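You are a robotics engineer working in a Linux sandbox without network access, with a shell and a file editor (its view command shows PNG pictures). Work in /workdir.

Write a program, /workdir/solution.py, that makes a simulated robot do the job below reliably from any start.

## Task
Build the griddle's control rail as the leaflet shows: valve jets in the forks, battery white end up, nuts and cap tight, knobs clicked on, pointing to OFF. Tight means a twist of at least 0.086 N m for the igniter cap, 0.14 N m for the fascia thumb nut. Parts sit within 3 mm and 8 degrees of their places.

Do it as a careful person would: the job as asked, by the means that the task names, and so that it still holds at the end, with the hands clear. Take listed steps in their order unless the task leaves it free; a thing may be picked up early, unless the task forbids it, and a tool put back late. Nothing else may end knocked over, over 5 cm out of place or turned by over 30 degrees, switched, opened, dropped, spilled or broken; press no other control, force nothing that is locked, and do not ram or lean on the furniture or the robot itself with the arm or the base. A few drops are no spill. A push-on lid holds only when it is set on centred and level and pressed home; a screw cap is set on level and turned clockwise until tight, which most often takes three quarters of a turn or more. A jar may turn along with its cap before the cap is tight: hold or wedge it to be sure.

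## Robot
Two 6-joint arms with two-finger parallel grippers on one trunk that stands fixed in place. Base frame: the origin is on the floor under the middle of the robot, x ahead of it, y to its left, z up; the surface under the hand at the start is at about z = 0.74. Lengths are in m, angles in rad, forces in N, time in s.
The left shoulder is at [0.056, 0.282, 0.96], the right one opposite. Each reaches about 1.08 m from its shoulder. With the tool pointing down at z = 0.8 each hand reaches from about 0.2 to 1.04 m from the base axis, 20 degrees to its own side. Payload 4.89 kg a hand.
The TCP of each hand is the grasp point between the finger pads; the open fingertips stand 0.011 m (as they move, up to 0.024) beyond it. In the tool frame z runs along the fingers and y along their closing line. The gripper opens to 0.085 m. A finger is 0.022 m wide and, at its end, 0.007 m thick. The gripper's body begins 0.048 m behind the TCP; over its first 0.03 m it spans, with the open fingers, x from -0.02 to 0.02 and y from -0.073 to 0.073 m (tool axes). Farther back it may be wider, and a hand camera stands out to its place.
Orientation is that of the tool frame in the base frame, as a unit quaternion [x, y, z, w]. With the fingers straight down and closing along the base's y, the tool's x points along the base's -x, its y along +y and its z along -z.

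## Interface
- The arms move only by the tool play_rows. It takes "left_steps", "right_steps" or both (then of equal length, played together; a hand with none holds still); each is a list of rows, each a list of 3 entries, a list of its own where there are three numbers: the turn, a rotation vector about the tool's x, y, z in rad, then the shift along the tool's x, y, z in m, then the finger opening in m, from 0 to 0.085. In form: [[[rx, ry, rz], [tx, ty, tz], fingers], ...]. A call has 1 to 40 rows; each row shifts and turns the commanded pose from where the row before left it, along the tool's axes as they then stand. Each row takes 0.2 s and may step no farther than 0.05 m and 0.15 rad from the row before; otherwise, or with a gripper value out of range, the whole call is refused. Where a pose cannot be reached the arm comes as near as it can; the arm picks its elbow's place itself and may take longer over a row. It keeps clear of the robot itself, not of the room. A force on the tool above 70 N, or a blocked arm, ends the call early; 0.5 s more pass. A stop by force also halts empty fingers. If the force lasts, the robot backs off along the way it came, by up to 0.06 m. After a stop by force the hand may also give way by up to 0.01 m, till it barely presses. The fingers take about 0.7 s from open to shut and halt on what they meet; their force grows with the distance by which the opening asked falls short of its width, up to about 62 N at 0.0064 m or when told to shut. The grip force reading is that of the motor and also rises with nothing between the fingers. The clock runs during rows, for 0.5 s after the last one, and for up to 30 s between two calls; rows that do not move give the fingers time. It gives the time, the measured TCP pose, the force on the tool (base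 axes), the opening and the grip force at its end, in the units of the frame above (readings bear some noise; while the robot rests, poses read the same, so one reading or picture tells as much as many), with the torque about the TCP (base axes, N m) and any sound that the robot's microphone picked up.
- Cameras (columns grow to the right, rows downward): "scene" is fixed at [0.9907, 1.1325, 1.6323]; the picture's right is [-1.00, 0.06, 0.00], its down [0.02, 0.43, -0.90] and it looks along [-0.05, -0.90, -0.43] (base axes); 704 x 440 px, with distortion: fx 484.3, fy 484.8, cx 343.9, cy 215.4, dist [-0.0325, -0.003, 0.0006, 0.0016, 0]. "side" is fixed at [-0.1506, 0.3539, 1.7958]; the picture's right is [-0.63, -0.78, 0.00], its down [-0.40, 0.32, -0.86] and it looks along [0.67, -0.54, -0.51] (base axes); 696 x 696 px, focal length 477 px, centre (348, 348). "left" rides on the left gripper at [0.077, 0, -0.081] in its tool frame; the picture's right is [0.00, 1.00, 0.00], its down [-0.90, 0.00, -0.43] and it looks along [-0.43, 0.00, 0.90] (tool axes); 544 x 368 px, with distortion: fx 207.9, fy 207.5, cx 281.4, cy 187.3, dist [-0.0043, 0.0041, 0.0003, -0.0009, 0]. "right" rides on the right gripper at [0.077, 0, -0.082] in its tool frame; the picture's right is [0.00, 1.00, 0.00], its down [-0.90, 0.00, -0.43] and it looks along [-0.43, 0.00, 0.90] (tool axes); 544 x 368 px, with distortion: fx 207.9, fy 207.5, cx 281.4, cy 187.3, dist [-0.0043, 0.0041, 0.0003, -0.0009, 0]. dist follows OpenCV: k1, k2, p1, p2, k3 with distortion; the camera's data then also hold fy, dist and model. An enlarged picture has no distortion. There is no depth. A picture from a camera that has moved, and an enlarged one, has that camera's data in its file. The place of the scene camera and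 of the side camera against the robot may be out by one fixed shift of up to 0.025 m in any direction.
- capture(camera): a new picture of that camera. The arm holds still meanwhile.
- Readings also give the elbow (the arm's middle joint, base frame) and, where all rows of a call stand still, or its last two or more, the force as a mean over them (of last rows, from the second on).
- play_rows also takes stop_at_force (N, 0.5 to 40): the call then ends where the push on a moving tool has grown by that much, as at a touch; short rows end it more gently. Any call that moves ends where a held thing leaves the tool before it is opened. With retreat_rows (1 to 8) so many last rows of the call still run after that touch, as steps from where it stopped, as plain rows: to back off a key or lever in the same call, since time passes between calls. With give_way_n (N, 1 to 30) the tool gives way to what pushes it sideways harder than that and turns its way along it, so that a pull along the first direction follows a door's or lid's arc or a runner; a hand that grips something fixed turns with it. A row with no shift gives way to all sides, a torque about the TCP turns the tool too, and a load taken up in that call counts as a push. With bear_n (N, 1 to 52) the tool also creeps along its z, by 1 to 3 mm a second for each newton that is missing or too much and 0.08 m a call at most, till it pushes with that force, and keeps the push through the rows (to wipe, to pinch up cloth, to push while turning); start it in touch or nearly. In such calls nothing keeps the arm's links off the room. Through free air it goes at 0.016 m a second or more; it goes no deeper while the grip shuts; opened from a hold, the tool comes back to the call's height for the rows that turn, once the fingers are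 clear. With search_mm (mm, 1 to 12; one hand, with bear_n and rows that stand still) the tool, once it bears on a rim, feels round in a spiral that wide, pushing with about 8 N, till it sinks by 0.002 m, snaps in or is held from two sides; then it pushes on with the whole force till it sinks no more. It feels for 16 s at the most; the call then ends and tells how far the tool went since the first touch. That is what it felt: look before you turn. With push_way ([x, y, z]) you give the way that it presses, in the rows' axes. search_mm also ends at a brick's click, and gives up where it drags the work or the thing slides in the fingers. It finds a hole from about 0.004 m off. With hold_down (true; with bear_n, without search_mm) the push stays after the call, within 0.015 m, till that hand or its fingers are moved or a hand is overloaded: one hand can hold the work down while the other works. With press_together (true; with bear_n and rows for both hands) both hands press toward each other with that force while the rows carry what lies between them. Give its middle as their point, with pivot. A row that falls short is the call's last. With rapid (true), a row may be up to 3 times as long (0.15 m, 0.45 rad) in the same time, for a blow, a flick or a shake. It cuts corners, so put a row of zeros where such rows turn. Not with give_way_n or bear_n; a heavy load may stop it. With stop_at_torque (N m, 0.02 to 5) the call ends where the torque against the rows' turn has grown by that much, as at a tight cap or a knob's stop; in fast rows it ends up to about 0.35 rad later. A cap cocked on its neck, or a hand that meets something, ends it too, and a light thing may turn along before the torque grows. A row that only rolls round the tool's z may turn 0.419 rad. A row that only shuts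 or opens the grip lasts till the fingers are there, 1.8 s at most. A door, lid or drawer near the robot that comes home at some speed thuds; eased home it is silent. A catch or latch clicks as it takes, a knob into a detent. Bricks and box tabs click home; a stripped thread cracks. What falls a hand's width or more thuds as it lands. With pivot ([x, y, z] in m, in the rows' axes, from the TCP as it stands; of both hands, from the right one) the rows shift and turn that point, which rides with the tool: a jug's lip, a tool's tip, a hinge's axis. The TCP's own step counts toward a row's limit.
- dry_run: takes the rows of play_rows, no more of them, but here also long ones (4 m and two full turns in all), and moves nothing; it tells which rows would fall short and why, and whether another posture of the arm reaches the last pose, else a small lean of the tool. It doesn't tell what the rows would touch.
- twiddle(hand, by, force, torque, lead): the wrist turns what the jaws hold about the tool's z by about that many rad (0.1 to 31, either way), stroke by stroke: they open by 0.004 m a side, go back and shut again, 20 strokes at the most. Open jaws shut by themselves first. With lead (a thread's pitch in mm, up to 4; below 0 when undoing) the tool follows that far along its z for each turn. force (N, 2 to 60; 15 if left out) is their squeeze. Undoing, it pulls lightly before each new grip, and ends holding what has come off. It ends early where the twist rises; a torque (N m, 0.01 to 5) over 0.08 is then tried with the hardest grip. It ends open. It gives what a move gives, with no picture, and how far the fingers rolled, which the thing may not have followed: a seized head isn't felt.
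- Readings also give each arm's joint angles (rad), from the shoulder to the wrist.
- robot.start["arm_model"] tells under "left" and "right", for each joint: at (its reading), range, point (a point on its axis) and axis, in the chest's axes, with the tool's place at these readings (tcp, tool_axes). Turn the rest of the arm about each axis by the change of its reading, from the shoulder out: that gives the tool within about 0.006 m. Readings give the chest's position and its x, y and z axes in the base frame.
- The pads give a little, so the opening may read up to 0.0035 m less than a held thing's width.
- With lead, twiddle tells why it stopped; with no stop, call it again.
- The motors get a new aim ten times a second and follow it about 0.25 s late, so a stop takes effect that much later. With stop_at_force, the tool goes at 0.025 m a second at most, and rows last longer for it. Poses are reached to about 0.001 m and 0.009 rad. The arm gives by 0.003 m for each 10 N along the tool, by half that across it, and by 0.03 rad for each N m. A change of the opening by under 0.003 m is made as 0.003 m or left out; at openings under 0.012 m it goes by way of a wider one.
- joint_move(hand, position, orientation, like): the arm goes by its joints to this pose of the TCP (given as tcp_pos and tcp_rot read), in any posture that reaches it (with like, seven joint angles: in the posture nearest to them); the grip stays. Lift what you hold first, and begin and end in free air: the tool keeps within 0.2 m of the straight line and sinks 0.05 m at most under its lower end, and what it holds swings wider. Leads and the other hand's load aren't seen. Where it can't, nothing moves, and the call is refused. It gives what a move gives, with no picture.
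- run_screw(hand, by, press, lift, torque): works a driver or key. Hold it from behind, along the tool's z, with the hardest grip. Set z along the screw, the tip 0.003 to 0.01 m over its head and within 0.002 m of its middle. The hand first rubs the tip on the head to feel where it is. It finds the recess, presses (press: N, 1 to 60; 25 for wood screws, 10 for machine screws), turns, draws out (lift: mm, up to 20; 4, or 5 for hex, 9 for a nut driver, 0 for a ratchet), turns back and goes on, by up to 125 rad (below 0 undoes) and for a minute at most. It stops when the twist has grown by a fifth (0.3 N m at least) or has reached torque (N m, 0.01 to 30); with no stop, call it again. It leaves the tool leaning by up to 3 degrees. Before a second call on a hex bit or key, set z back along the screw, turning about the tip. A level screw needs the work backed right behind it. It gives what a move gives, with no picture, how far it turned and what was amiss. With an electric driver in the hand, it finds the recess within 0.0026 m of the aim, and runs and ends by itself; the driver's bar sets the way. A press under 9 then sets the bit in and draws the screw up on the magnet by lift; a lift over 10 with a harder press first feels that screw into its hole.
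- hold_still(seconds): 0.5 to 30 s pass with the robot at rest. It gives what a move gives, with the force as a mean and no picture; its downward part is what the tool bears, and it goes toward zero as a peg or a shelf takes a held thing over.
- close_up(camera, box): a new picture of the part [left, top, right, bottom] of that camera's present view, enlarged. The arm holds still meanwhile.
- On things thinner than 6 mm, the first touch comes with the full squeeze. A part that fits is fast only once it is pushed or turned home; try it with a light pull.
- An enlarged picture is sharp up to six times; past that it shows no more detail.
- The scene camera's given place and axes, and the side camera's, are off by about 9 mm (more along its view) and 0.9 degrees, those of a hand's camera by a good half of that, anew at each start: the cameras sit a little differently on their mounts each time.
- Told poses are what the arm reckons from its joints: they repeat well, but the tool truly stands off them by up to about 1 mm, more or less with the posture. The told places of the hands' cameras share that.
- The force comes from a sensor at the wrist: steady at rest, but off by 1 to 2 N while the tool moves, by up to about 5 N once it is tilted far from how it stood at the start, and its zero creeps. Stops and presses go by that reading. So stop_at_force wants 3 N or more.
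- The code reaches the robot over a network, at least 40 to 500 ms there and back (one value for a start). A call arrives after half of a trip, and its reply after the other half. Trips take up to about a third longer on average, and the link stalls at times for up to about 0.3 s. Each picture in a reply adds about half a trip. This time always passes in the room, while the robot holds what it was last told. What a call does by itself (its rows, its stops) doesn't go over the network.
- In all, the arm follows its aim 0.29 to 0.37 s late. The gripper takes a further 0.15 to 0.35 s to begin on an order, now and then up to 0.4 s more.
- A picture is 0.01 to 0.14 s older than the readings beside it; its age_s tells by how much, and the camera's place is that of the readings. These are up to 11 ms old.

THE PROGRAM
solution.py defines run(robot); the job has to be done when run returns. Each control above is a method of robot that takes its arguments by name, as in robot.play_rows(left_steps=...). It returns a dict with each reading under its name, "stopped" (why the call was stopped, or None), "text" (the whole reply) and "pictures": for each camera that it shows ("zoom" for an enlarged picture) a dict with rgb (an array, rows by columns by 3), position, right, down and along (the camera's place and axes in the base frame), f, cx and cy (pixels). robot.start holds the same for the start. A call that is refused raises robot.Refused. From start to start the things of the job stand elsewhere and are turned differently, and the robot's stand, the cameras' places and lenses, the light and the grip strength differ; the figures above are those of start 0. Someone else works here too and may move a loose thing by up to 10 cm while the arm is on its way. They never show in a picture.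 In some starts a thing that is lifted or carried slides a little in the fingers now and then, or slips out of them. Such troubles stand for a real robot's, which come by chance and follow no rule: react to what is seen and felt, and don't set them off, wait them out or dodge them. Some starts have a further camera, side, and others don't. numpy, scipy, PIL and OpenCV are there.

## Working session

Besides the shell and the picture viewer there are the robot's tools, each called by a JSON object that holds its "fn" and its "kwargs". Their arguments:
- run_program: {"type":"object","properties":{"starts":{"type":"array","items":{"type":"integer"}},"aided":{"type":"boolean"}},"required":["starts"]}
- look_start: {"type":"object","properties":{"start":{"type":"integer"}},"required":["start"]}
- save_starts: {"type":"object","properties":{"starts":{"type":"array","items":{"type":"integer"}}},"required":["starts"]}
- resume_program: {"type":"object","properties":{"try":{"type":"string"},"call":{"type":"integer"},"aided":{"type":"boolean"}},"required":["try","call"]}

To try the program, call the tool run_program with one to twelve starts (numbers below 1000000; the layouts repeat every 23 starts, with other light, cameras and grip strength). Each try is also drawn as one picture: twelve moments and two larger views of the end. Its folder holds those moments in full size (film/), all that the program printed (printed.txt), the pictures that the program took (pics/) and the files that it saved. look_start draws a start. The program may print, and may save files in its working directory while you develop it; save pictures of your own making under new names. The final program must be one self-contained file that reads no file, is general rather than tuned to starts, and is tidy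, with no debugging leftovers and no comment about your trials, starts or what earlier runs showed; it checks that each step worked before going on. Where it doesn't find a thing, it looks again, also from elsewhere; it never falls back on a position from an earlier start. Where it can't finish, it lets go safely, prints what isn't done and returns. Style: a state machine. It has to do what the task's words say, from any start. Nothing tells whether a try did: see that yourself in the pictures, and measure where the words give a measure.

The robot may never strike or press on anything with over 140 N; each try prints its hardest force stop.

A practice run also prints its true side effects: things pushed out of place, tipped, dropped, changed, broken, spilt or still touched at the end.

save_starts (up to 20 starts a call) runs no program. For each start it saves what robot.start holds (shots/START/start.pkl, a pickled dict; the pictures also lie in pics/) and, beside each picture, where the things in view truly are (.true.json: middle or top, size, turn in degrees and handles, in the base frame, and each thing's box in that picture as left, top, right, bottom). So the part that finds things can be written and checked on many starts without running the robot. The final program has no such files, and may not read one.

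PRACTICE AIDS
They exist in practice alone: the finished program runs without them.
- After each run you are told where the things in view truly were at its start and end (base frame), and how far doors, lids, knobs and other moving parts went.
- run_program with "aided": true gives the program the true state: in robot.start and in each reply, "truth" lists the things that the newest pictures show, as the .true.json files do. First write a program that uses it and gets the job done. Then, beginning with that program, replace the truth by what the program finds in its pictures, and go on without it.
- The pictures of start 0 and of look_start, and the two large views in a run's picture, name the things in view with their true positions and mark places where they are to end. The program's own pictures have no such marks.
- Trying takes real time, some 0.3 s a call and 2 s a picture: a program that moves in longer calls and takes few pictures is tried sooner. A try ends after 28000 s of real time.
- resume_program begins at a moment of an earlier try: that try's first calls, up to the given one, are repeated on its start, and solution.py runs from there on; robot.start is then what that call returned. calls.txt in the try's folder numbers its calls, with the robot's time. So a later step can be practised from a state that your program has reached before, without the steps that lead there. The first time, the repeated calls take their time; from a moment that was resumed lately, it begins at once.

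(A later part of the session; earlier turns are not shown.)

View /tmp/m.png

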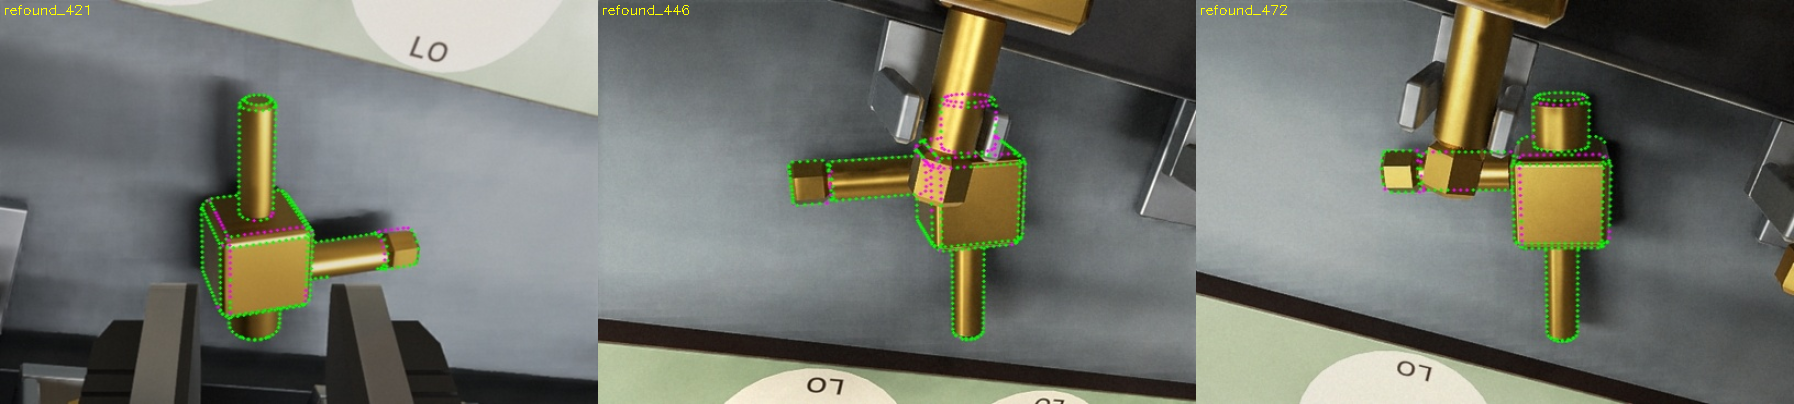

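```bash
cd /workdir/dev; ls; wc -l src/*; cat build.sh; cat src/55_grips*
```

```text
_a.py
_b.py
_c.py
_d.py
_e.py
_f.py
_g.py
_h.py
_i.py
_j.py
_k.py
_l.py
_m.py
_n.py
_o.py
_p.py
_q.py
_r.py
_s.py
_t.py
_u.py
_v.py
_w.py
_x.py
_y.py
base0.py
build.sh
dimfit.py
ed.py
exp
lg.sh
lib.py
models0.py
mont.py
pool.pk
sh.py
src
src_026
src_028
    98 src/00_head.py
   104 src/10_kin.py
    37 src/15_materials.py
   183 src/20_shapes.py
   153 src/25_parts.py
   101 src/30_camera.py
   143 src/40_fit.py
   142 src/45_rail.py
   106 src/48_bench.py
   326 src/50_search.py
   176 src/55_grips.py
   159 src/60_arm.py
   178 src/65_crew.py
   201 src/70_plan.py
   149 src/75_handle.py
   144 src/77_haul.py
   225 src/80_assemble.py
   202 src/90_job.py
  2827 total
#!/bin/bash
# build.sh [extra.py ...] : concatenates the sources into solution.py. With extras: dev build (devlog + extras); without: lines marked #dev are stripped
cd /workdir
if [ $# -gt 0 ]; then cat dev/src/*.py dev/exp/devlog.py "$@" > solution.py; else cat dev/src/*.py | grep -v '#dev$' > solution.py; fi
python3 -m py_compile solution.py && wc -l solution.py

# --------------------------------------------------------------------------
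# Grips, and the room they need
# --------------------------------------------------------------------------

PAD_HALF_WIDTH, PAD_LENGTH, PALM_DEPTH = 11 * MM, 38 * MM, 66 * MM
STANDOFF, LEAST_BEARING = 65 * MM, 4.5 * MM
KNUCKLE = Shape(Solid(0.068 * sphere_points(40), "other", False), spacing=20)


@dataclass(frozen=True, eq=False)
class Grip:
    """The tool's pose in a part's frame, the width held, and the length over which the pads bear."""
    tool: np.ndarray
    width: float
    bearing: float

    def spun(self, angle):
        return Grip(pose(turn(Z, angle)) @ self.tool, self.width, self.bearing)


def grip_at(shape, rotation, tips):
    """The grip with the tool so turned and the fingertips on both sides of a point, or None if it would not hold."""
    x, y, z = ((shape.face_points - tips) @ rotation).T
    between = (np.abs(x) < PAD_HALF_WIDTH + MM) & (z < MM)
    if not between.any() or z.min() < -PALM_DEPTH:
        return None
    edges = y[between].min(), y[between].max()
    on_pad = (np.abs(x) < PAD_HALF_WIDTH - 1.5 * MM) & (z < -1.5 * MM) & (z > -PAD_LENGTH)
    facing = shape.face_normals @ rotation[:, 1]
    contacts = [np.column_stack([x, z])[on_pad & (np.abs(y - edge) < 0.35 * MM) & (side * facing > 0.96)]
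                for side, edge in zip((-1, 1), edges)]
    if min(map(len, contacts)) < 3 or np.linalg.norm(contacts[0].mean(axis=0) - contacts[1].mean(axis=0)) > 3 * MM:
        return None
    width = edges[1] - edges[0]
    origin = tips + rotation @ [0, np.mean(edges), -fingertip(width)]
    return Grip(pose(rotation, origin), width, min(np.linalg.norm(np.ptp(c, axis=0)) for c in contacts))


def grip_on(shape, azimuth, tilt, height, bite, aside=0.0):
    """The grip across a part's axis whose fingertips reach by bite past the axis at that height, or None."""
    rotation = turn(Z, azimuth) @ TOOL_DOWN @ turn(Y, tilt)
    return grip_at(shape, rotation, height * Z + rotation @ [-aside, 0, bite])


def spins(kind):
    """The turns about its axis under which a part stays the same."""
    return np.arange(0, 2 * np.pi - 0.01, kind.period or np.pi / 12)


@functools.cache
def fitting_grips(kind):
    """The grips from above with which a part can be put in its place."""
    grips = [grip_on(kind.shape, azimuth, lean, height * MM + PAD_HALF_WIDTH * abs(np.sin(lean)), 0)
             for height, azimuth, lean in itertools.product(kind.fingertips, kind.azimuths, kind.leans)]
    return [grip.spun(angle) for grip in grips for angle in spins(kind)]


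@functools.cache
def all_grips(kind):
    """Grips from every side, for turning a part over or bringing it nearer, and their poses as one array."""
    top = kind.shape.corners[:, 2].max()
    grips = []
    for azimuth in np.arange(0, kind.period - 0.01, np.pi / 12) if kind.period else [0.0]:
        for tilt in np.radians(np.arange(-180, 180, 15)):
            for height, bite, aside in itertools.product((0.3, 0.5, 0.7), (0.5, 3.5, 7, 12), (-5.5, 0, 5.5)):
                grip = grip_on(kind.shape, azimuth, tilt, height * top, bite * MM, aside * MM)
                if grip and grip.bearing > LEAST_BEARING:
                    grips.append(grip)
    grips = fitting_grips(kind) + [grip.spun(angle) for grip in grips for angle in spins(kind)]
    return grips, np.array([grip.tool for grip in grips])


def makeshift_grips(part):
    """Grips on any two opposite faces of a part as it lies, the most upright first."""
    shape, down = part.kind.shape, -part.frame[2, :3]
    walls = np.flatnonzero(np.abs(shape.face_normals @ down) < 0.5)
    for lean, index in itertools.product(np.radians((0, 15, -15, 30, -30, 45, -45)), walls[::len(walls) // 400 + 1]):
        across = shape.face_normals[index]
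        along = turn(across, lean) @ unit(down - across * (down @ across))
        grip = grip_at(shape, np.column_stack([np.cross(across, along), across, along]),
                       shape.face_points[index] + 2.5 * MM * along)
        if grip and grip.bearing > LEAST_BEARING:
            yield grip


class Room:
    """The free space over the bench. The leaflet leans back from just behind the board."""

    LEAFLET_FOOT, LEAFLET_SLOPE, LEAFLET_HEIGHT = 0.205, 0.45, 0.27

    def __init__(self, bench, without=()):
        self.bench = bench
        self.screens = [(shape, inverse(frame)) for shape, frame in bench.bodies(without) if shape in (RAIL, FASCIA)]
        self.points = np.vstack([carry(frame, np.vstack([shape.face_points, shape.edge_points]))
                                 for shape, frame in bench.bodies(without)])
        self.points = self.points[np.argsort(self.points[:, 2])]

    def above_ground(self, points):
        """The least distance of points from the table, the board and the leaflet."""
        local = self.bench.local(points)
        leaflet = np.maximum.reduce([self.LEAFLET_FOOT + self.LEAFLET_SLOPE * (local[:, 2] + BOARD_HEIGHT) - local[:, 0],
                                     local[:, 2] - self.LEAFLET_HEIGHT, np.abs(local[:, 1]) - 0.32])
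        return float(min(np.min(points[:, 2] - self.bench.ground(points, 3.5 * MM)), leaflet.min()))

    def off_things(self, shape, frame, enough):
        """The distance of a shape from the things on the bench, up to what is enough."""
        corners = carry(frame, shape.corners)
        near = self.points[np.searchsorted(self.points[:, 2], corners[:, 2].min() - enough):]
        near = near[(near[:, 1] > corners[:, 1].min() - enough) & (near[:, 1] < corners[:, 1].max() + enough)]
        local = carry(inverse(frame), near)
        local = local[np.all((local > shape.corners.min(axis=0) - enough) & (local < shape.corners.max(axis=0) + enough),
                             axis=1)]
        return float(shape.depths(local).min(initial=enough))

    def spares_wrist(self, arm, tool):
        return all(self.above_ground(knuckle[None]) > KNUCKLE.radius
                   and self.off_things(KNUCKLE, pose(None, knuckle), MM) >= MM
                   for knuckle in arm.kinematics.knuckles(tool))

    def clears(self, shape, frame, margin):
        return self.above_ground(carry(frame, shape.corners)) > margin and self.off_things(shape, frame, margin) >= margin

    def shows(self, arm, tool, point):
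        """Whether the rail and the fascia leave the hand's camera a clear view of a point."""
        eye = carry(tool, arm.camera.mount[:3, 3])
        points = ball(point + 0.02 * unit(eye - point), 0.008)
        return all(shape.hides(carry(back, points), carry(back, eye)).mean() < 0.2 for shape, back in self.screens)

    def holds(self, shape, frame):
        """Whether a part can be set down at a pose."""
        return self.bench.clearance(shape, frame) > -MM and self.off_things(shape, frame, 0.01) >= 0.01

    def admits(self, arm, tool, width, margin):
        """Whether the gripper can come to a pose, see and close on something of that width there, and lift it."""
        shut, opened = gripper_shape(width), gripper_shape(opening_for(width, margin))
        standoff, lifted, tips = backed(tool, STANDOFF), shifted(tool, 0.03 * Z), carry(tool, fingertip(width) * Z)
        way_in = [shifted(standoff, 0.06 * Z), shifted(standoff, 0.03 * Z), standoff, blend(standoff, tool, 0.5)]
        return (not self.bench.shuns(tool)
                and self.above_ground(carry(tool, shut.corners)) > 1.2 * MM
                and self.above_ground(carry(tool, opened.corners[opened.corners[:, 2] < 0])) > 3 * MM + margin
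                and arm.kinematics.reaches(tool, standoff, lifted)
                and self.spares_wrist(arm, tool) and self.off_things(opened, tool, margin) >= margin
                and all(self.clears(shut, shifted(tool, height * Z), MM) for height in (0, 0.03, 0.06))
                and all(self.clears(opened, frame, margin) for frame in way_in)
                and self.shows(arm, standoff, tips) and self.shows(arm, lifted, tips + 0.03 * Z))

    def takes_shut(self, arm, tool, margin):
        """Whether the gripper, shut and empty, keeps clear of the things and off the ground at a pose."""
        shut = gripper_shape(0)
        return (arm.kinematics.reaches(tool) and self.above_ground(carry(tool, shut.corners)) > 0.5 * MM
                and self.above_ground(carry(tool, shut.corners[shut.corners[:, 2] < 0])) > margin
                and self.off_things(shut, tool, margin) >= margin and self.spares_wrist(arm, tool))

    def passes(self, arm, tool, margin):
        """Whether the hand, with what it holds, keeps clear of everything at a pose."""
        return (arm.kinematics.reaches(tool) and self.spares_wrist(arm, tool)
                and all(self.clears(*body, margin) for body in arm.bodies(tool)))

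    def spots(self):
        """Places on the table or the board, no farther off than the rail, and how far round each it is free and level."""
        bench = self.bench
        points = Grid(bench.board, (-0.2, 0.02), (-0.6, 0.52), 0.0125).points.reshape(-1, 3)
        points = points[bench.on_table(points, -0.055)]
        points[:, 2] = bench.ground(points)
        level = sum(4 * MM * (bench.on_board(points, -reach) == bench.on_board(points, reach))
                    for reach in np.arange(4, 61, 4) * MM)
        return points, np.minimum(level, cKDTree(self.points[::3, :2]).query(points[:, :2])[0])


def opening_for(width, margin):
    return min(width + 2 * (margin + 1.5 * MM), WIDE_OPEN)


def backed(tool, distance):
    return shifted(tool, -distance * tool[:3, 2])
```

```bash
cd /workdir/dev; cat src/00_head.py src/60_arm.py src/65_crew.py
```

```text
"""Builds the griddle's control rail in the order of its leaflet.

Lengths are in metres, except in the shape tables, which are in millimetres.
A pose is a 4 x 4 matrix in the robot's base frame.
"""
import enum
import functools
import itertools
from dataclasses import dataclass, field

import cv2
import numpy as np
from scipy import ndimage
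from scipy.spatial import ConvexHull, cKDTree
from scipy.spatial.transform import Rotation

HANDS = ("left", "right")
MM = 0.001
X, Y, Z = np.eye(3)


class Setback(Exception):
    """A step did not work; the state machine looks again and retries it."""


# --------------------------------------------------------------------------
# Rigid geometry
# --------------------------------------------------------------------------

def unit(vector):
    return vector / max(np.linalg.norm(vector), 1e-12)


def turn(axis, angle=1.0):
    return cv2.Rodrigues(np.asarray(axis, float) * angle)[0]


def pose(rotation=None, position=(0, 0, 0)):
    result = np.eye(4)
    if rotation is not None:
        result[:3, :3] = rotation
    result[:3, 3] = position
    return result


def inverse(frame):
    return pose(frame[:3, :3].T, -frame[:3, :3].T @ frame[:3, 3])


def carry(frame, points):
    return np.asarray(points) @ frame[:3, :3].T + frame[:3, 3]


def shifted(frame, offset):
    return pose(frame[:3, :3], frame[:3, 3] + offset)


def turn_between(start, end):
    """The rotation vector, in the axes of start, that leads to end."""
    return Rotation.from_matrix(start[:3, :3].T @ end[:3, :3]).as_rotvec()


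def angle_between(a, b):
    return float(np.arccos(np.clip(unit(a) @ unit(b), -1, 1)))


def angle_about(axis, a, b):
    a, b = a - axis * (a @ axis), b - axis * (b @ axis)
    return float(np.arctan2(axis @ np.cross(a, b), a @ b))


def swing(a, b):
    """The least rotation that takes the direction a to b."""
    axis = np.cross(a, b)
    if np.linalg.norm(axis) < 1e-9:
        axis = np.cross(a, X if abs(a[0]) < 0.9 else Y)
    return turn(unit(axis), angle_between(a, b))


def wrap(angle, period=2 * np.pi):
    return (angle + period / 2) % period - period / 2


def blend(start, end, share):
    return pose(start[:3, :3] @ turn(turn_between(start, end), share),
                start[:3, 3] + share * (end[:3, 3] - start[:3, 3]))


def flattened(frame, level):
    return pose(turn(Z, angle_about(Z, X, frame[:3, 0])), (frame[0, 3], frame[1, 3], level))


def gap(a, b):
    return float(np.linalg.norm(a[:3, 3] - b[:3, 3]))


TOOL_DOWN = turn(Y, np.pi)


# --------------------------------------------------------------------------
# Arms
# --------------------------------------------------------------------------

EMPTY_WIDTH = 3 * MM


class Arm:
    """One arm with its gripper and camera. It keeps track of the pose last commanded."""

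    ROW_SHIFT, ROW_TURN, ROW_ROLL, MOST_ROWS = 0.048, 0.145, 0.4, 40

    def __init__(self, robot, hand):
        self.robot, self.hand = robot, hand
        self.kinematics = Kinematics(robot.start, hand)
        self.reply = robot.start
        self.aim, self.doubt = self.tool, 1.0
        self.opening = min(self.reply[hand + "_opening"], WIDE_OPEN)
        self.camera = Camera(robot.start["pictures"][hand], self.tool)
        self.side = 1 if hand == "left" else -1
        self.held = None  # a part, with its pose in the tool's frame
        self.off_centre = 0.0  # how far along the tool's y the camera shows the middle between the fingers
        self.heard = ""  # the sounds since the fingers last took hold

    @property
    def tool(self):
        return pose(Rotation.from_quat(self.reply[self.hand + "_tcp_rot"]).as_matrix(),
                    self.reply[self.hand + "_tcp_pos"])

    @property
    def width(self):
        return self.reply[self.hand + "_opening"]

    @property
    def force(self):
        return np.array(self.reply[self.hand + "_ft_force"])

    @property
    def moment(self):
        return np.array(self.reply[self.hand + "_moment"])

    def bodies(self, tool):
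        held = [(self.held.kind.shape, tool @ self.held.frame)] if self.held else []
        return [(gripper_shape(self.width if self.held else self.opening), tool)] + held

    def rows(self, path):
        """The rows that lead through poses, which are then taken as commanded."""
        rows = []
        for target in path:
            shift = self.aim[:3, :3].T @ (target[:3, 3] - self.aim[:3, 3])
            rows.append([turn_between(self.aim, target).round(7).tolist(), shift.round(7).tolist(), float(self.opening)])
            self.aim = target
        return {self.hand + "_steps": rows}

    def resync(self, reply):
        """After a call that moved the commanded pose by itself, goes on from the measured one."""
        self.reply = reply
        self.aim, self.doubt = self.tool, 25.0

    def take_note(self, reply):
        self.reply = reply
        self.heard += reply["text"].partition("heard:")[2].partition("\n")[0]
        if self.held and (self.width < EMPTY_WIDTH or "left the tool" in (reply["stopped"] or "")):
            raise Setback(f"the {self.held.kind.name} slipped from the fingers")

    def play(self, path, loaded=False, **options):
        """Runs through poses, one to a row. Returns why it was stopped, or None."""
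        for first in range(0, len(path), self.MOST_ROWS):
            self.take_note(self.robot.play_rows(**self.rows(path[first:first + self.MOST_ROWS]), **options))
            if self.reply["stopped"] or "bear_n" in options:
                self.resync(self.reply)
                return self.reply["stopped"]
        if not loaded:
            gain = 1.0 if gap(self.aim, self.tool) > 3 * MM else self.doubt / (self.doubt + 1)
            self.aim = blend(self.aim, self.tool, gain)
            self.doubt = self.doubt * (1 - gain) + 0.02 if gain < 1 else 1.0
        return None

    def _rows_needed(self, start, end, step):
        spin = turn_between(start, end)
        only_roll = gap(start, end) < 1e-9 and np.hypot(spin[0], spin[1]) < 1e-9
        return max(gap(start, end) / step, np.linalg.norm(spin) / (self.ROW_ROLL if only_roll else self.ROW_TURN))

    def line(self, start, end, step=ROW_SHIFT):
        count = max(1, int(np.ceil(self._rows_needed(start, end, step))))
        return [blend(start, end, (i + 1) / count) for i in range(count)]

    def _resample(self, corners):
        """Evenly spaced rows along a dense chain of poses."""
        costs = np.cumsum([0] + [max(gap(a, b) / self.ROW_SHIFT, np.linalg.norm(turn_between(a, b)) / self.ROW_TURN)
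                                 for a, b in zip(corners, corners[1:])])
        marks = np.linspace(0, costs[-1], max(1, int(np.ceil(costs[-1]))) + 1)[1:]
        places = np.interp(marks, costs + 1e-9 * np.arange(len(costs)), np.arange(len(costs)))
        return [blend(corners[min(int(p), len(corners) - 2)], corners[min(int(p), len(corners) - 2) + 1],
                      p - min(int(p), len(corners) - 2)) for p in places[:-1]] + [corners[-1]]

    def sweep(self, start, end):
        """Rows from one pose to another that stay within reach and within the wrist's range."""
        kinematics = self.kinematics
        rolls = kinematics.roll(start), kinematics.roll(end)
        lean = Rotation.from_matrix(swing(start[:3, 2], end[:3, 2])).as_rotvec()
        count = int(max(gap(start, end) / 0.03, abs(rolls[1] - rolls[0]) / 0.15, np.linalg.norm(lean) / 0.15)) + 1
        between = [kinematics.rolled(start[:3, 3] + s * (end[:3, 3] - start[:3, 3]), turn(lean, s) @ start[:3, 2],
                                     rolls[0] + s * (rolls[1] - rolls[0])) for s in np.arange(1, count) / count]
        return self._resample([start] + between + [end])

    def raised(self, tool, level):
        if tool[2, 3] >= level:
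            return tool
        position, _ = self.kinematics.drawn_in(np.array([tool[0, 3], tool[1, 3], level]), tool[:3, 2])
        return pose(tool[:3, :3], position)

    def follow(self, path):
        """Runs through poses in free air."""
        target = path[-1]
        for _ in range(2):
            if self.play(path + [target]):
                raise Setback(f"the {self.hand} arm was stopped on its way: {self.reply['stopped']}")
            if gap(self.tool, target) < 3 * MM:
                return
            path = self.line(self.aim, target)
        raise Setback(f"the {self.hand} arm fell short of its aim")

    def go(self, target, step=ROW_SHIFT):
        self.follow(self.line(self.aim, target, step))

    def go_over(self, target, level):
        """Up to a level, across, and down to the target."""
        corners = [self.aim, self.raised(self.aim, level), self.raised(target, level), target]
        self.follow([row for start, end in zip(corners, corners[1:]) if start is not end
                     for row in self.sweep(start, end)])

    def touch(self, target, force, step=0.003):
        """Moves straight toward the target until it feels the force. True if it did."""
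        return self.play(self.line(self.aim, target, step), stop_at_force=force) is not None

    def bear(self, force, rows=3, **options):
        """Pushes straight down with a steady force."""
        return self.play([self.aim] * rows, bear_n=force, push_way=(-self.aim[2, :3]).round(5).tolist(), **options)

    def set_fingers(self, opening):
        self.opening = float(np.clip(opening, 0, WIDE_OPEN))
        self.play([self.aim], loaded=True)

    def twiddle(self, **options):
        """Turns what is between the fingers, stroke by stroke. Returns why it was stopped, or None."""
        self.take_note(self.robot.twiddle(hand=self.hand, **options))
        self.resync(self.reply)
        self.opening = min(self.width, WIDE_OPEN)
        return self.reply["stopped"]

    def look(self, *clouds, box=None):
        """An enlarged picture that holds clouds of points, or of a box in the camera's view."""
        if box is None:
            box = self.camera.box_round(self.tool, np.vstack(clouds))
        picture = self.robot.close_up(camera=self.hand, box=box)["pictures"]["zoom"]
        return View(picture, self.camera, self.width)


# --------------------------------------------------------------------------
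# Both arms together: moving about and looking round
# --------------------------------------------------------------------------

TABLE_LEVEL = 0.74
HIGH_LEVEL = TABLE_LEVEL + 0.24
SURVEY_BOX = (0.2, 0.0, 0.83, 0.63)
SURVEY_STATIONS = (0.44, 0.18, -0.12, -0.37, -0.62)
SURVEY_SHIFTS = ((0, 0), (0.03, 0.11), (-0.05, -0.09))
# Distance, heading, slant and lean of the views from which a camera is measured against the rail.
GAUGING_VIEWS = ((0.26, 0, 0.1, 0), (0.16, 0, 0.5, 0), (0.16, 1.5, 0.5, 0), (0.16, -1.5, 0.5, 0),
                 (0.16, -2.4, 0.5, 0), (0.17, -0.9, 0.9, 0.5), (0.17, 0, 1.0, 0.6))


class Crew:
    """The two arms. One works while the other waits out of its way."""

    def __init__(self, robot):
        self.arms = [Arm(robot, hand) for hand in HANDS]
        self.bench = None
        self.surveys = 0

    def other(self, arm):
        return self.arms[arm is self.arms[0]]

    def nearer(self, point):
        return self.arms[int(point[1] < 0)]

    def park(self, arm):
        place = pose(TOOL_DOWN, (0.48, 0.6 * arm.side, 1.05))
        if gap(arm.tool, place) > 0.01:
            arm.go_over(place, HIGH_LEVEL)

    def travel(self, arm, target, alone=True):
        """Moves to the target at the lowest level at which the way is clear."""
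        if alone:
            self.park(self.other(arm))
        room = Room(self.bench)
        for level in np.arange(min(arm.aim[2, 3], target[2, 3]), HIGH_LEVEL + 0.1, 0.02):
            start = arm.raised(arm.aim, level)
            rows = arm.sweep(start, arm.raised(target, level))
            if all(room.passes(arm, blend(a, b, share), 0.014 if a is not start and b is not rows[-1] else 0.006)
                   for share in (0.5, 0.25, 0.75) for a, b in zip([start] + rows, rows)):
                return arm.go_over(target, level)
        raise Setback("there is no clear way for the " + arm.hand + " hand")

    def play_both(self, paths, **options):
        """Runs both hands through their poses together."""
        left, right = (arm.rows(path) for arm, path in zip(self.arms, paths))
        reply = self.arms[0].robot.play_rows(**left, **right, **options)
        for arm in self.arms:
            arm.resync(reply)
        if reply["stopped"]:
            raise Setback("the hands were stopped: " + reply["stopped"])

    def survey(self):
        """Pictures of the whole bench from above, each time from somewhat different places."""
        dx, dy = SURVEY_SHIFTS[self.surveys % len(SURVEY_SHIFTS)]
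        self.surveys += 1
        views = []
        for y in SURVEY_STATIONS:
            arm = self.arms[int(y < 0)]
            tool = arm.camera.tool_for(np.array([0.8 + dx, y + dy, TABLE_LEVEL]), 0.39, -arm.side * np.pi / 2, 0)
            tool[:3, 3] = arm.kinematics.drawn_in(tool[:3, 3], tool[:3, 2])[0]
            arm.opening = WIDE_OPEN
            self.park(self.other(arm))
            arm.go_over(tool, HIGH_LEVEL)
            views.append(arm.look(box=np.round(np.tile(arm.camera.size, 2) * SURVEY_BOX).astype(int).tolist()))
        return views

    def gauge(self, arm, board, rail, survey):
        """Measures a hand's camera against its end of the rail. Returns where that hand finds the board and that end."""
        end, views = (0, 0.16 * arm.side, 0), []
        point = carry(rail, end) + 0.048 * Z
        self.park(self.other(arm))
        for distance, heading, slant, lean in GAUGING_VIEWS:
            tool = arm.raised(arm.camera.tool_for(point, distance, heading * arm.side, slant, lean), rail[2, 3] + 0.13)
            tool[:3, 3] = arm.kinematics.drawn_in(tool[:3, 3], tool[:3, 2])[0]
            if arm.kinematics.reaches(tool):
                arm.go_over(tool, rail[2, 3] + 0.13)
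                views.append(arm.look(ball(point, 0.054)))
        board, rail = measure_camera(board, rail, views + [view for view in survey if view.camera is arm.camera])
        supports = [edge_support(RAIL, rail, [view]) for view in views]
        trace("gauge", arm.hand, rail[:3, 3], board[:3, 3], np.round(supports, 2), arm.camera.correction[:3, 3])  #dev
        if np.mean(supports) < 0.55 or min(supports) < 0.42:
            raise Setback("the rail was not seen clearly")
        return board, carry(rail, end)

    def find_bench(self, views):
        """Finds the board and the rail in a survey, and measures both cameras."""
        board = find_board(views, TABLE_LEVEL)
        for arm in self.arms:
            arm.camera.correction = np.eye(4)
            balance(arm.camera, views, board)
        board, rail = calibrate(board, board, views, (16, 12, 9, 6, 4, 3))
        trace("rough", edge_support(RAIL, rail, views))  #dev
        if edge_support(RAIL, rail, views) < 0.4:
            board, rail = calibrate(board, find_bar(views, board), views, (16, 12, 9, 6, 4, 3))
        (board, right), (other, left) = (self.gauge(arm, board, rail, views) for arm in reversed(self.arms))
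        if abs(left[2] - right[2]) > 4 * MM:
            raise Setback("the hands do not agree on the rail's height")
        rail = pose(turn(Z, angle_about(Z, Y, left - right)), (left + right) / 2)
        self.bench = Bench(flattened(blend(board, other, 0.5), rail[2, 3]), rail, views)

    def viewpoints(self, arm, point):
        """Poses from which a hand's camera has a clear view of a point, the handiest first."""
        room = Room(self.bench)
        for lean, (heading, slant) in itertools.product((0, 0.3, 0.6), (
                (0, 0.35), (-1.3, 0.6), (1.3, 0.6), (0, 0), (-0.6, 0.6), (0.6, 0.6), (-2.3, 0.5), (2.3, 0.5))):
            tool = arm.camera.tool_for(point, 0.21, heading * arm.side, slant + 0.7 * lean, lean)
            tool = shifted(tool, max(0.0, self.bench.level + 0.115 - tool[2, 3]) * Z)
            if room.passes(arm, tool, 0.016) and room.shows(arm, tool, point):
                yield tool

    def close_views(self, point, radius, count=2, arm=None):
        """Close views of a place from directions well apart, as they are taken."""
        arm, sights = arm or self.nearer(point), []
        arm.opening = WIDE_OPEN
        for tool in self.viewpoints(arm, point):
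            sight = point - carry(tool, arm.camera.mount[:3, 3])
            if all(angle_between(sight, other) > 0.45 for other in sights):
                sights.append(sight)
                self.travel(arm, tool)
                yield arm.look(ball(point, radius))
                if len(sights) == count:
                    return

    def inspect(self, seed, arm=None):
        """Looks closely at a seed, and adds the parts that clearly are there. Returns a doubtful one, or None."""
        bench = self.bench
        charts = [Chart(view, bench, bench.bodies()) for view in self.close_views(seed.point, 0.058, arm=arm)]
        seeds = [seed] if charts else []
        while seeds:
            part = identify(list(filter(bench.missing, seeds[0].kinds)), seeds[0].point, charts, bench, bench.bodies())
            trace("inspect", seeds[0].point, [k.name for k in seeds[0].kinds], describe(part))  #dev
            if part is None or part.score < GOOD_SCORE:
                return part
            bench.loose.append(part)
            for chart in charts:
                chart.explain(bench.bodies())
            seeds = [other for other in charts[0].seeds()
                     if other.promise > 0.5 and np.linalg.norm(other.point - seed.point) < 0.035]
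        return None

    def take_stock(self, views, thorough):
        """Drops the parts that are no longer where they were, and looks for all that are missing."""
        bench = self.bench
        charts = [Chart(view, bench, bench.bodies(without=bench.loose)) for view in views]
        bench.loose = [part for part in bench.loose if still_there(part, charts, bench)]
        if bench.missing(KINDS["fascia"]):
            bench.loose += filter(None, [find_fascia(views, bench, (0.006,) + (0.05, 0.09) * thorough, bench.bodies())])
        tried, doubtful, last = [], [], self.arms[1].tool[:3, 3]
        while True:
            for chart in charts:
                chart.explain(bench.bodies())
            seeds = [seed for chart in charts for seed in chart.seeds()
                     if seed.promise > (0.1 if thorough else 0.22) and any(map(bench.missing, seed.kinds))
                     and all(np.linalg.norm(seed.point - point) > 0.012 for point in tried)]
            if not seeds:
                break
            seed = max(seeds, key=lambda seed: (
                (seed.promise + (seed.promise > 0.45)) * (1 if bench.missing(seed.kinds[0]) else 0.3)
                + 0.3 * (self.nearer(seed.point) is self.nearer(last)) - np.linalg.norm(seed.point - last) / 2))
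            last = seed.point
            tried.append(last)
            doubtful += filter(None, [self.inspect(seed)])
        if bench.fitted or thorough:
            self.search_deck()
        if thorough:
            bench.admit(doubtful)

    def search_deck(self):
        """Looks along the top of what is built for missing parts that have fallen onto it."""
        bench = self.bench
        for y in np.linspace(-0.192, 0.192, 9):
            if kinds := [kind for kind in KINDS.values() if kind.telltales and bench.missing(kind)]:
                self.inspect(Seed(carry(bench.rail, (0, y, bench.deck[1] - bench.level + 0.012)), kinds, 1))
```

```bash
cd /workdir/dev; cat src/70_plan.py src/75_handle.py
```

```text
# --------------------------------------------------------------------------
# Planning how a part gets from where it lies to its place
# --------------------------------------------------------------------------

MARGINS = (4 * MM, 2.5 * MM, 1.2 * MM)
STEEPEST = np.radians(62)
HOVER, EASY_REACH = 22 * MM, 0.89


@dataclass
class Move:
    """One pick and one put: to the part's place, or to a spot from which that is easier."""
    arm: Arm
    part: Part
    grip: Grip
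    target: np.ndarray
    margin: float
    final: bool


def lean_of(tool):
    return angle_between(tool[:3, 2], -Z)


def strain(arm, tool):
    """How awkward a pose is: leaning, the wrist rolled far, the camera turned away from the robot."""
    return lean_of(tool) + 0.1 * abs(arm.kinematics.roll(tool)) + 0.1 * tool[0, 0]


class Planner:
    """Plans the next move of one part. With another part given, it only gets out of that one's way."""

    def __init__(self, crew, part, in_way_of=None, ignored=()):
        self.crew, self.part, self.kind, self.in_way_of = crew, part, part.kind, in_way_of
        self.room = Room(crew.bench, without=[part, *ignored])
        self.seats = crew.bench.open_seats(part.kind)

    @functools.cache
    def put(self, arm, seat, grip):
        """The easiest of a seat's equal poses at which the arm can put the part with that grip, or None."""
        targets = [self.seats[seat] @ pose(turn(Z, angle)) for angle in spins(self.kind)]
        targets = [target for target in targets if arm.kinematics.reaches(
            target @ grip.tool, shifted(target @ grip.tool, (self.kind.entry + HOVER) * Z))]
        for target in sorted(targets, key=lambda target: strain(arm, target @ grip.tool)):
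            if self.room.admits(arm, shifted(target @ grip.tool, self.kind.drop * Z), grip.width, MARGINS[-1]):
                return target
        return None

    def placers(self):
        """The arms that can put the part in a seat."""
        return [arm for arm in self.crew.arms if any(self.put(arm, seat, grip) is not None
                for seat in range(len(self.seats)) for grip in fitting_grips(self.kind))]

    def remoteness(self, point):
        return min((np.linalg.norm((point - arm.kinematics.base)[:2]) for arm in self.placers), default=0)

    def direct(self, frame, margin):
        """The move from that pose straight to a seat, or None."""
        side = frame[1, 3]
        takes = {arm: sorted((grip for grip in fitting_grips(self.kind) if lean_of(frame @ grip.tool) < STEEPEST
                              and arm.kinematics.reaches(frame @ grip.tool)),
                             key=lambda grip: strain(arm, frame @ grip.tool) - 100 * grip.bearing)
                 for arm in self.placers}
        admitted = functools.cache(lambda arm, grip: self.room.admits(arm, frame @ grip.tool, grip.width, margin))
        for seat in sorted(range(len(self.seats)), key=lambda seat: -abs(self.seats[seat][1, 3] - side)):
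            for arm in sorted(takes, key=lambda arm: -arm.side * (side + self.seats[seat][1, 3])):
                for grip in takes[arm]:
                    if self.put(arm, seat, grip) is not None and admitted(arm, grip):
                        return Move(arm, self.part, grip, self.put(arm, seat, grip), margin, True)
        return None

    def rest(self, grip, tilt):
        """The pose in which the held part is set down at a tilt, before any turn about the vertical."""
        across = grip.tool[:3, 1]
        side = np.cross(across, Z)
        side *= -1 if side @ grip.tool[:3, 2] > 0 else 1
        up = np.sin(tilt) * side + np.cos(tilt) * Z
        rest = pose(np.array([np.cross(across, up), across, up]) if tilt else None)
        return shifted(rest, -self.kind.shape.lowest(rest) * Z)

    def firm_grips(self, arm, frame, margin, tilt):
        """Grips that the arm can take at that pose, with the rest that each leads to; the best first, one of a sort."""
        grips, tools = all_grips(self.kind)
        ways = tools[:, :3, 2]
        now = np.arccos(np.clip(-ways @ frame[2, :3], -1, 1))
        then = np.arccos(np.clip(np.hypot(ways[:, 0], ways[:, 1]) * np.sin(tilt) - ways[:, 2] * np.cos(tilt), -1, 1))
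        askew = np.abs(tools[:, :3, 1] @ frame[2, :3])
        usable = (np.maximum(now, then) < STEEPEST) & (askew < 0.5)
        costs = (np.maximum(now, then) + 0.2 * (now + then) + (askew > 0.3)
                 - 60 * np.minimum([grip.bearing for grip in grips], 0.012))
        sorts = set()
        for index in np.flatnonzero(usable)[np.argsort(costs[usable], kind="stable")]:
            grip = grips[index]
            sort = tuple(np.round(grip.tool[:3, ::2], 1).ravel())
            if sort not in sorts and self.room.admits(arm, frame @ grip.tool, grip.width, margin):
                rest = self.rest(grip, tilt)
                lacking = 2 * MM - gripper_shape(grip.width).lowest(rest @ grip.tool)
                if lacking < (3 * MM if self.kind.name == "nut" else 0):
                    sorts.add(sort)
                    yield grip, shifted(rest, max(lacking, 0) * Z)

    def set_downs(self, arm, grip, rest):
        """Poses on free spots at which the held part can be set down, a few to a spot and turned well apart."""
        held = self.part.frame @ grip.tool
        rest = shifted(rest, -carry(rest, self.kind.shape.centre) * [1, 1, 0])
        for spot in self.spots:
            frames = {yaw: pose(turn(Z, yaw), spot) @ rest for yaw in np.arange(0, 6.28, np.pi / 6)}
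            costs = {yaw: strain(arm, frame @ grip.tool) + 0.1 * np.linalg.norm(turn_between(held, frame @ grip.tool))
                     for yaw, frame in frames.items() if arm.kinematics.reaches(frame @ grip.tool)}
            taken = []
            for yaw in sorted(costs, key=costs.get):
                if (all(abs(wrap(yaw - other)) > 1.4 for other in taken) and self.room.holds(self.kind.shape, frames[yaw])
                        and self.room.admits(arm, frames[yaw] @ grip.tool, grip.width, MARGINS[0])):
                    taken.append(yaw)
                    yield frames[yaw]

    def spots(self):
        """Free spots, well apart; first the roomy ones on the way to a seat, in easy reach and far from the table's edge."""
        spots, free = self.room.spots()
        radius = self.kind.shape.radius
        usable = (free > 0.4 * radius + 0.012) & (self.in_way_of.distances(spots) > 0.1 if self.in_way_of else True)
        spots, cramped = spots[usable], np.maximum(radius + 0.012 - free[usable], 0)
        costs = (np.linalg.norm(spots - self.part.centre, axis=1)
                 + np.min([np.linalg.norm(spots - seat[:3, 3], axis=1) for seat in self.seats], axis=0)
                 + 25 * cramped + 0.1 * ~self.crew.bench.on_board(spots, -0.035)
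                 + [self.remoteness(spot) > EASY_REACH for spot in spots])
        chosen = []
        for spot in spots[np.argsort(costs)]:
            if all(np.linalg.norm(spot - other) > 0.024 for other in chosen):
                chosen.append(spot)
        return chosen

    def staged(self, margin, tilt, wanted, tries):
        """The move to a spot at which the part, let go at that tilt, comes to rest in a way that is wanted."""
        for arm in sorted(self.crew.arms, key=lambda arm: -arm.side * self.part.centre[1]):
            for grip, rest in itertools.islice(self.firm_grips(arm, self.part.frame, margin, tilt), 4):
                for target in itertools.islice(self.set_downs(arm, grip, rest), tries):
                    if wanted(righted(self.kind.shape, target)):
                        return Move(arm, self.part, grip, target, margin, False)
        return None

    def can_stand_up(self, frame):
        """Whether the part, if it lay at about that pose, could be stood up in one move."""
        return all(any(next(self.firm_grips(arm, shifted(frame, offset), MARGINS[0], tilt), None)
                       for tilt in self.kind.standing for arm in self.crew.arms)
                   for offset in (0.008 * (X + Y), -0.008 * (X + Y)))

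    def rescued(self, margin):
        """The move that takes the part, just as it lies, to a spot with more room round it."""
        shape, frame = self.part.body
        takes = ((arm, grip) for grip in makeshift_grips(self.part) for arm in self.crew.arms
                 if self.room.admits(arm, frame @ grip.tool, grip.width, margin))
        for arm, grip in itertools.islice(takes, 4):
            lowest = min(shape.lowest(frame), gripper_shape(grip.width).lowest(frame @ grip.tool) - 2 * MM)
            for target in itertools.islice(self.set_downs(arm, grip, shifted(frame, -lowest * Z)), 100):
                if gap(target, frame) > 0.04 and self.room.off_things(shape, target, 0.045) >= 0.045:
                    return Move(arm, self.part, grip, target, margin, False)
        return None

    def options(self):
        """Moves, or None where there is no such move, from the best sort to the worst."""
        part = self.part
        if not self.in_way_of:
            yield from (self.direct(part.frame, margin) for margin in MARGINS)
        if self.kind.name == "fascia":
            yield plan_haul(self)
            return
        ways = list(itertools.product(MARGINS, self.kind.standing))
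        yield from (self.staged(*way, lambda frame: self.direct(frame, MARGINS[0]), 18) for way in ways)
        if part.tilt > 0.1 or self.in_way_of:
            yield from (self.staged(*way, lambda frame: True, 1) for way in ways)
        if part.tilt > 1.2:
            yield from (self.staged(margin, self.kind.lying, self.can_stand_up, 16) for margin in MARGINS)
        yield from (self.rescued(margin) for margin in MARGINS)

    def next_move(self):
        return next(filter(None, self.options()), None)


def plan_step(crew, kind):
    """The next move for any loose part of a kind; where all are hemmed in, one that takes a neighbour away."""
    bench = crew.bench
    parts = sorted((part for part in bench.loose if part.kind is kind), key=lambda part: (part.tilt > 0.1, -part.score))
    for part in parts:
        if move := Planner(crew, part).next_move():
            return move
    for part in parts:
        distances = {other: part.distances(other.centre[None])[0] for other in bench.loose
                     if other is not part and other.kind.name != "fascia"}
        near = sorted((other for other in distances if distances[other] < (0.2 if kind.name == "fascia" else 0.08)),
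                      key=distances.get)
        for count, other in enumerate(near, 1):
            if Planner(crew, part, ignored=near[:count]).next_move():
                if move := Planner(crew, other, in_way_of=part).next_move():
                    return move
    bench.shunned.clear()
    bench.loose = [other for other in bench.loose if all(part.distances(other.centre[None])[0] > 0.04 for part in parts)]
    raise Setback(f"there is no way to take a {kind.name}" if parts else f"no loose {kind.name} is known")

# --------------------------------------------------------------------------
# Picking parts up and setting them down
# --------------------------------------------------------------------------

def refind(part, views, bench):
    """Corrects a loose part's pose by new views. Where they do not show it about as it lay, it is forgotten."""
    shape, frame = part.body
    others = bench.bodies(without=[part])
    freedom = slack(1e-4 if abs(frame[2, 2]) > 0.9999 else 0.03, 0.2, 0.005, 0.0006)
    reaches = (9, 6) * (shape is FASCIA) + (4, 3, 2, 1.3, 0.8, 0.6)
    found = Part(part.kind, respun(shape, fit(shape, frame, views, freedom, reaches, np.eye(3), others), views, others))
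    found.score = verdict(found, [Chart(view, bench, others) for view in views], bench, others)
    trace("refound", describe(found), 1000 * (found.centre - part.centre))  #dev
    snap("refound", views[0], [found.body])  #dev
    if found.score < FAIR_SCORE:
        bench.loose.remove(part)
        raise Setback(f"the {part.kind.name} is not where it was")
    if not part.kind.period:
        found.frame[:3, :3] = swing(frame[:3, 2], found.frame[:3, 2]) @ frame[:3, :3]
    part.frame = found.frame


def close_on(arm, part, grip, margin):
    """Comes down on a part from just above it and shuts the fingers."""
    tool = part.frame @ grip.tool @ pose(None, -arm.off_centre * Y)
    arm.go(backed(tool, STANDOFF - 0.005))
    if arm.touch(tool, 5, step=0.005):
        arm.go(backed(tool, STANDOFF))
        raise Setback(f"the fingers met something on the way to the {part.kind.name}")
    arm.follow([tool])
    arm.set_fingers(0)
    arm.heard = ""
    trace("shut", grip.width, arm.width)  #dev
    if not grip.width - 4.5 * MM < arm.width < grip.width + 2 * MM:
        arm.set_fingers(opening_for(max(grip.width, arm.width), margin))
        arm.go(backed(tool, STANDOFF))
        raise Setback(f"the fingers did not close well on the {part.kind.name}")
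    arm.held = Part(part.kind, inverse(tool) @ part.frame)


def pick_up(crew, move):
    """Looks at the part once more from just above it, takes it and lifts it. The grip is shunned unless all that works."""
    arm, part, grip, bench = move.arm, move.part, move.grip, crew.bench
    bench.shunned.append(part.frame @ grip.tool)
    arm.opening = opening_for(grip.width, move.margin)
    crew.travel(arm, backed(part.frame @ grip.tool, STANDOFF))
    refind(part, [arm.look(part.kind.shape.surround(part.frame, 0.02))], bench)
    bench.loose.remove(part)
    close_on(arm, part, grip, move.margin)
    tool = bench.shunned.pop()
    if arm.touch(shifted(arm.aim, 0.03 * Z), 11, step=0.005):
        bench.shunned.append(tool)
        raise Setback(f"the {part.kind.name} is stuck")


def measure_hold(arm, view):
    """Finds how the held part really sits between the fingers, in which it may have slid and turned."""
    held, tool = arm.held, view.tool
    keep("hold", view=view, kind=held.kind.name, frame=held.frame)  #dev
    shape, centre = held.kind.shape, carry(tool, held.centre)
    spin = 0.01 if held.kind.name in ("valve", "fascia") else 0.1
    slides = [-depth * MM * tool[2, :3] for depth in range(0, 16, 3)] + [along * MM * X for along in (-5, -2.5, 2.5)]

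    def best_of(turns, asides, give):
        guesses = (tool @ pose(turn(angles), held.centre + slide + aside * Y) @ pose(None, -held.centre) @ held.frame
                   for angles, aside, slide in itertools.product(turns, asides, slides))
        frames = [fit(shape, guess, [view], np.array([*give, spin, 0.003, 0.001, 0.003]), axes=tool[:3, :3])
                  for guess in guesses]
        return max((Part(held.kind, frame, edge_support(shape, frame, [view])) for frame in frames),
                   key=lambda part: part.score)

    straight = best_of([np.zeros(3)], (0, -1.2 * MM, 1.2 * MM), (0.012, 0.006))
    askew = best_of([0.006 / shape.radius * pitch * Y for pitch in range(-2, 3)] + [0.025 * X, -0.025 * X],
                    [(straight.centre - centre) @ tool[:3, 1]], (0.03, 0.06))
    best = askew if askew.score > straight.score + 0.06 else straight
    if best.score < 0.4:
        raise Setback(f"the {held.kind.name} is not seen between the fingers")
    best.frame = respun(*best.body, [view])
    offset = likeliest_offset(best.centre - centre, unit(best.centre - view.eye), tool[:3, 1], 40e-6 / shape.radius)
    for p in (best,): trace("hold", round(straight.score, 2), round(askew.score, 2), round(edge_support(*best.body, [view]), 2), tw(pose(None, held.centre), pose(tool[:3, :3].T @ p.frame[:3, :3] @ held.frame[:3, :3].T, carry(inverse(tool), p.centre))), (1000 * offset @ tool[:3, :3]).round(2) if p is best else "")  #dev
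    arm.held = Part(held.kind, inverse(tool) @ shifted(best.frame, centre + offset - best.centre))
    arm.off_centre = np.clip(arm.off_centre + 0.6 * offset @ tool[:3, 1], -1.5 * MM, 1.5 * MM)
    trace("off centre", arm.hand, 1000 * arm.off_centre)  #dev


def likeliest_offset(seen, sight, closing, range_doubt):
    """One picture tells little along its line of sight. A small offset is taken as it is, a large one as a slide down."""
    slid = abs(seen @ np.cross(sight, closing))
    expected = np.diag(np.array([0.7 * MM, 0.7 * MM, max(0.7 * MM, 2 * (slid - MM))]) ** 2)
    return expected @ np.linalg.solve(expected + range_doubt ** 2 * np.outer(sight, sight), seen)


def check_hold(arm):
    measure_hold(arm, arm.look(arm.held.kind.shape.surround(arm.tool @ arm.held.frame, 0.015)))


def let_go(arm, margin):
    """Opens the fingers and draws them back."""
    arm.held = None
    arm.set_fingers(opening_for(arm.width + MM, margin))
    arm.go(backed(arm.aim, STANDOFF), step=0.025)


def put_down(crew, arm, target):
    """Sets the held part down at a free place. One that is left on its side may roll, so it is looked at anew."""
    crew.travel(arm, shifted(target @ inverse(arm.held.frame), 0.03 * Z))
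    check_hold(arm)
    tool = aligned(arm, target, any_spin=True)
    arm.go(shifted(tool, 0.025 * Z))
    if arm.touch(shifted(tool, 0.005 * Z), 4, step=0.005):
        arm.go(shifted(tool, 0.03 * Z))
        raise Setback("the spot for setting a part down is not free")
    arm.touch(shifted(tool, -0.005 * Z), 3, step=0.001)
    frame = shifted(tool @ arm.held.frame, (arm.tool - tool)[:3, 3] * [1, 1, 0])
    part = Part(arm.held.kind, righted(arm.held.kind.shape, frame))
    let_go(arm, MARGINS[0])
    if target[2, 2] > 0.999:
        crew.bench.loose.append(part)
    else:
        crew.bench.admit(filter(None, [crew.inspect(Seed(part.centre, [part.kind], 1), arm)]))


def righted(shape, frame):
    """Where a part comes to rest: one that is let go leaning a little falls onto its foot."""
    corners = carry(frame, shape.corners)
    foot = corners[corners[:, 2].argmin()]
    return pose(swing(frame[:3, 2], Z), foot) @ pose(None, -foot) @ frame if frame[2, 2] > 0.7 else frame


def lift(arm):
    if arm.tool[2, 3] < HIGH_LEVEL - 0.06:
        arm.go(arm.raised(arm.aim, arm.aim[2, 3] + 0.05), step=0.01)


def leave(arm):
    """Lowers what the hand holds, if anything, until it rests on what is under it, and lets it go."""
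    if arm.held:
        arm.touch(shifted(arm.aim, (TABLE_LEVEL - arm.aim[2, 3]) * Z), 4, step=0.004)
        let_go(arm, MARGINS[0])


def aligned(arm, target, any_spin=False):
    """The tool pose that has the held part at the target; a round part's own spin is left out."""
    frame = arm.held.frame
    if any_spin or not arm.held.kind.period:
        now = arm.aim @ frame
        target = pose(swing(now[:3, 2], target[:3, 2]) @ now[:3, :3], target[:3, 3])
    return target @ inverse(frame)
```

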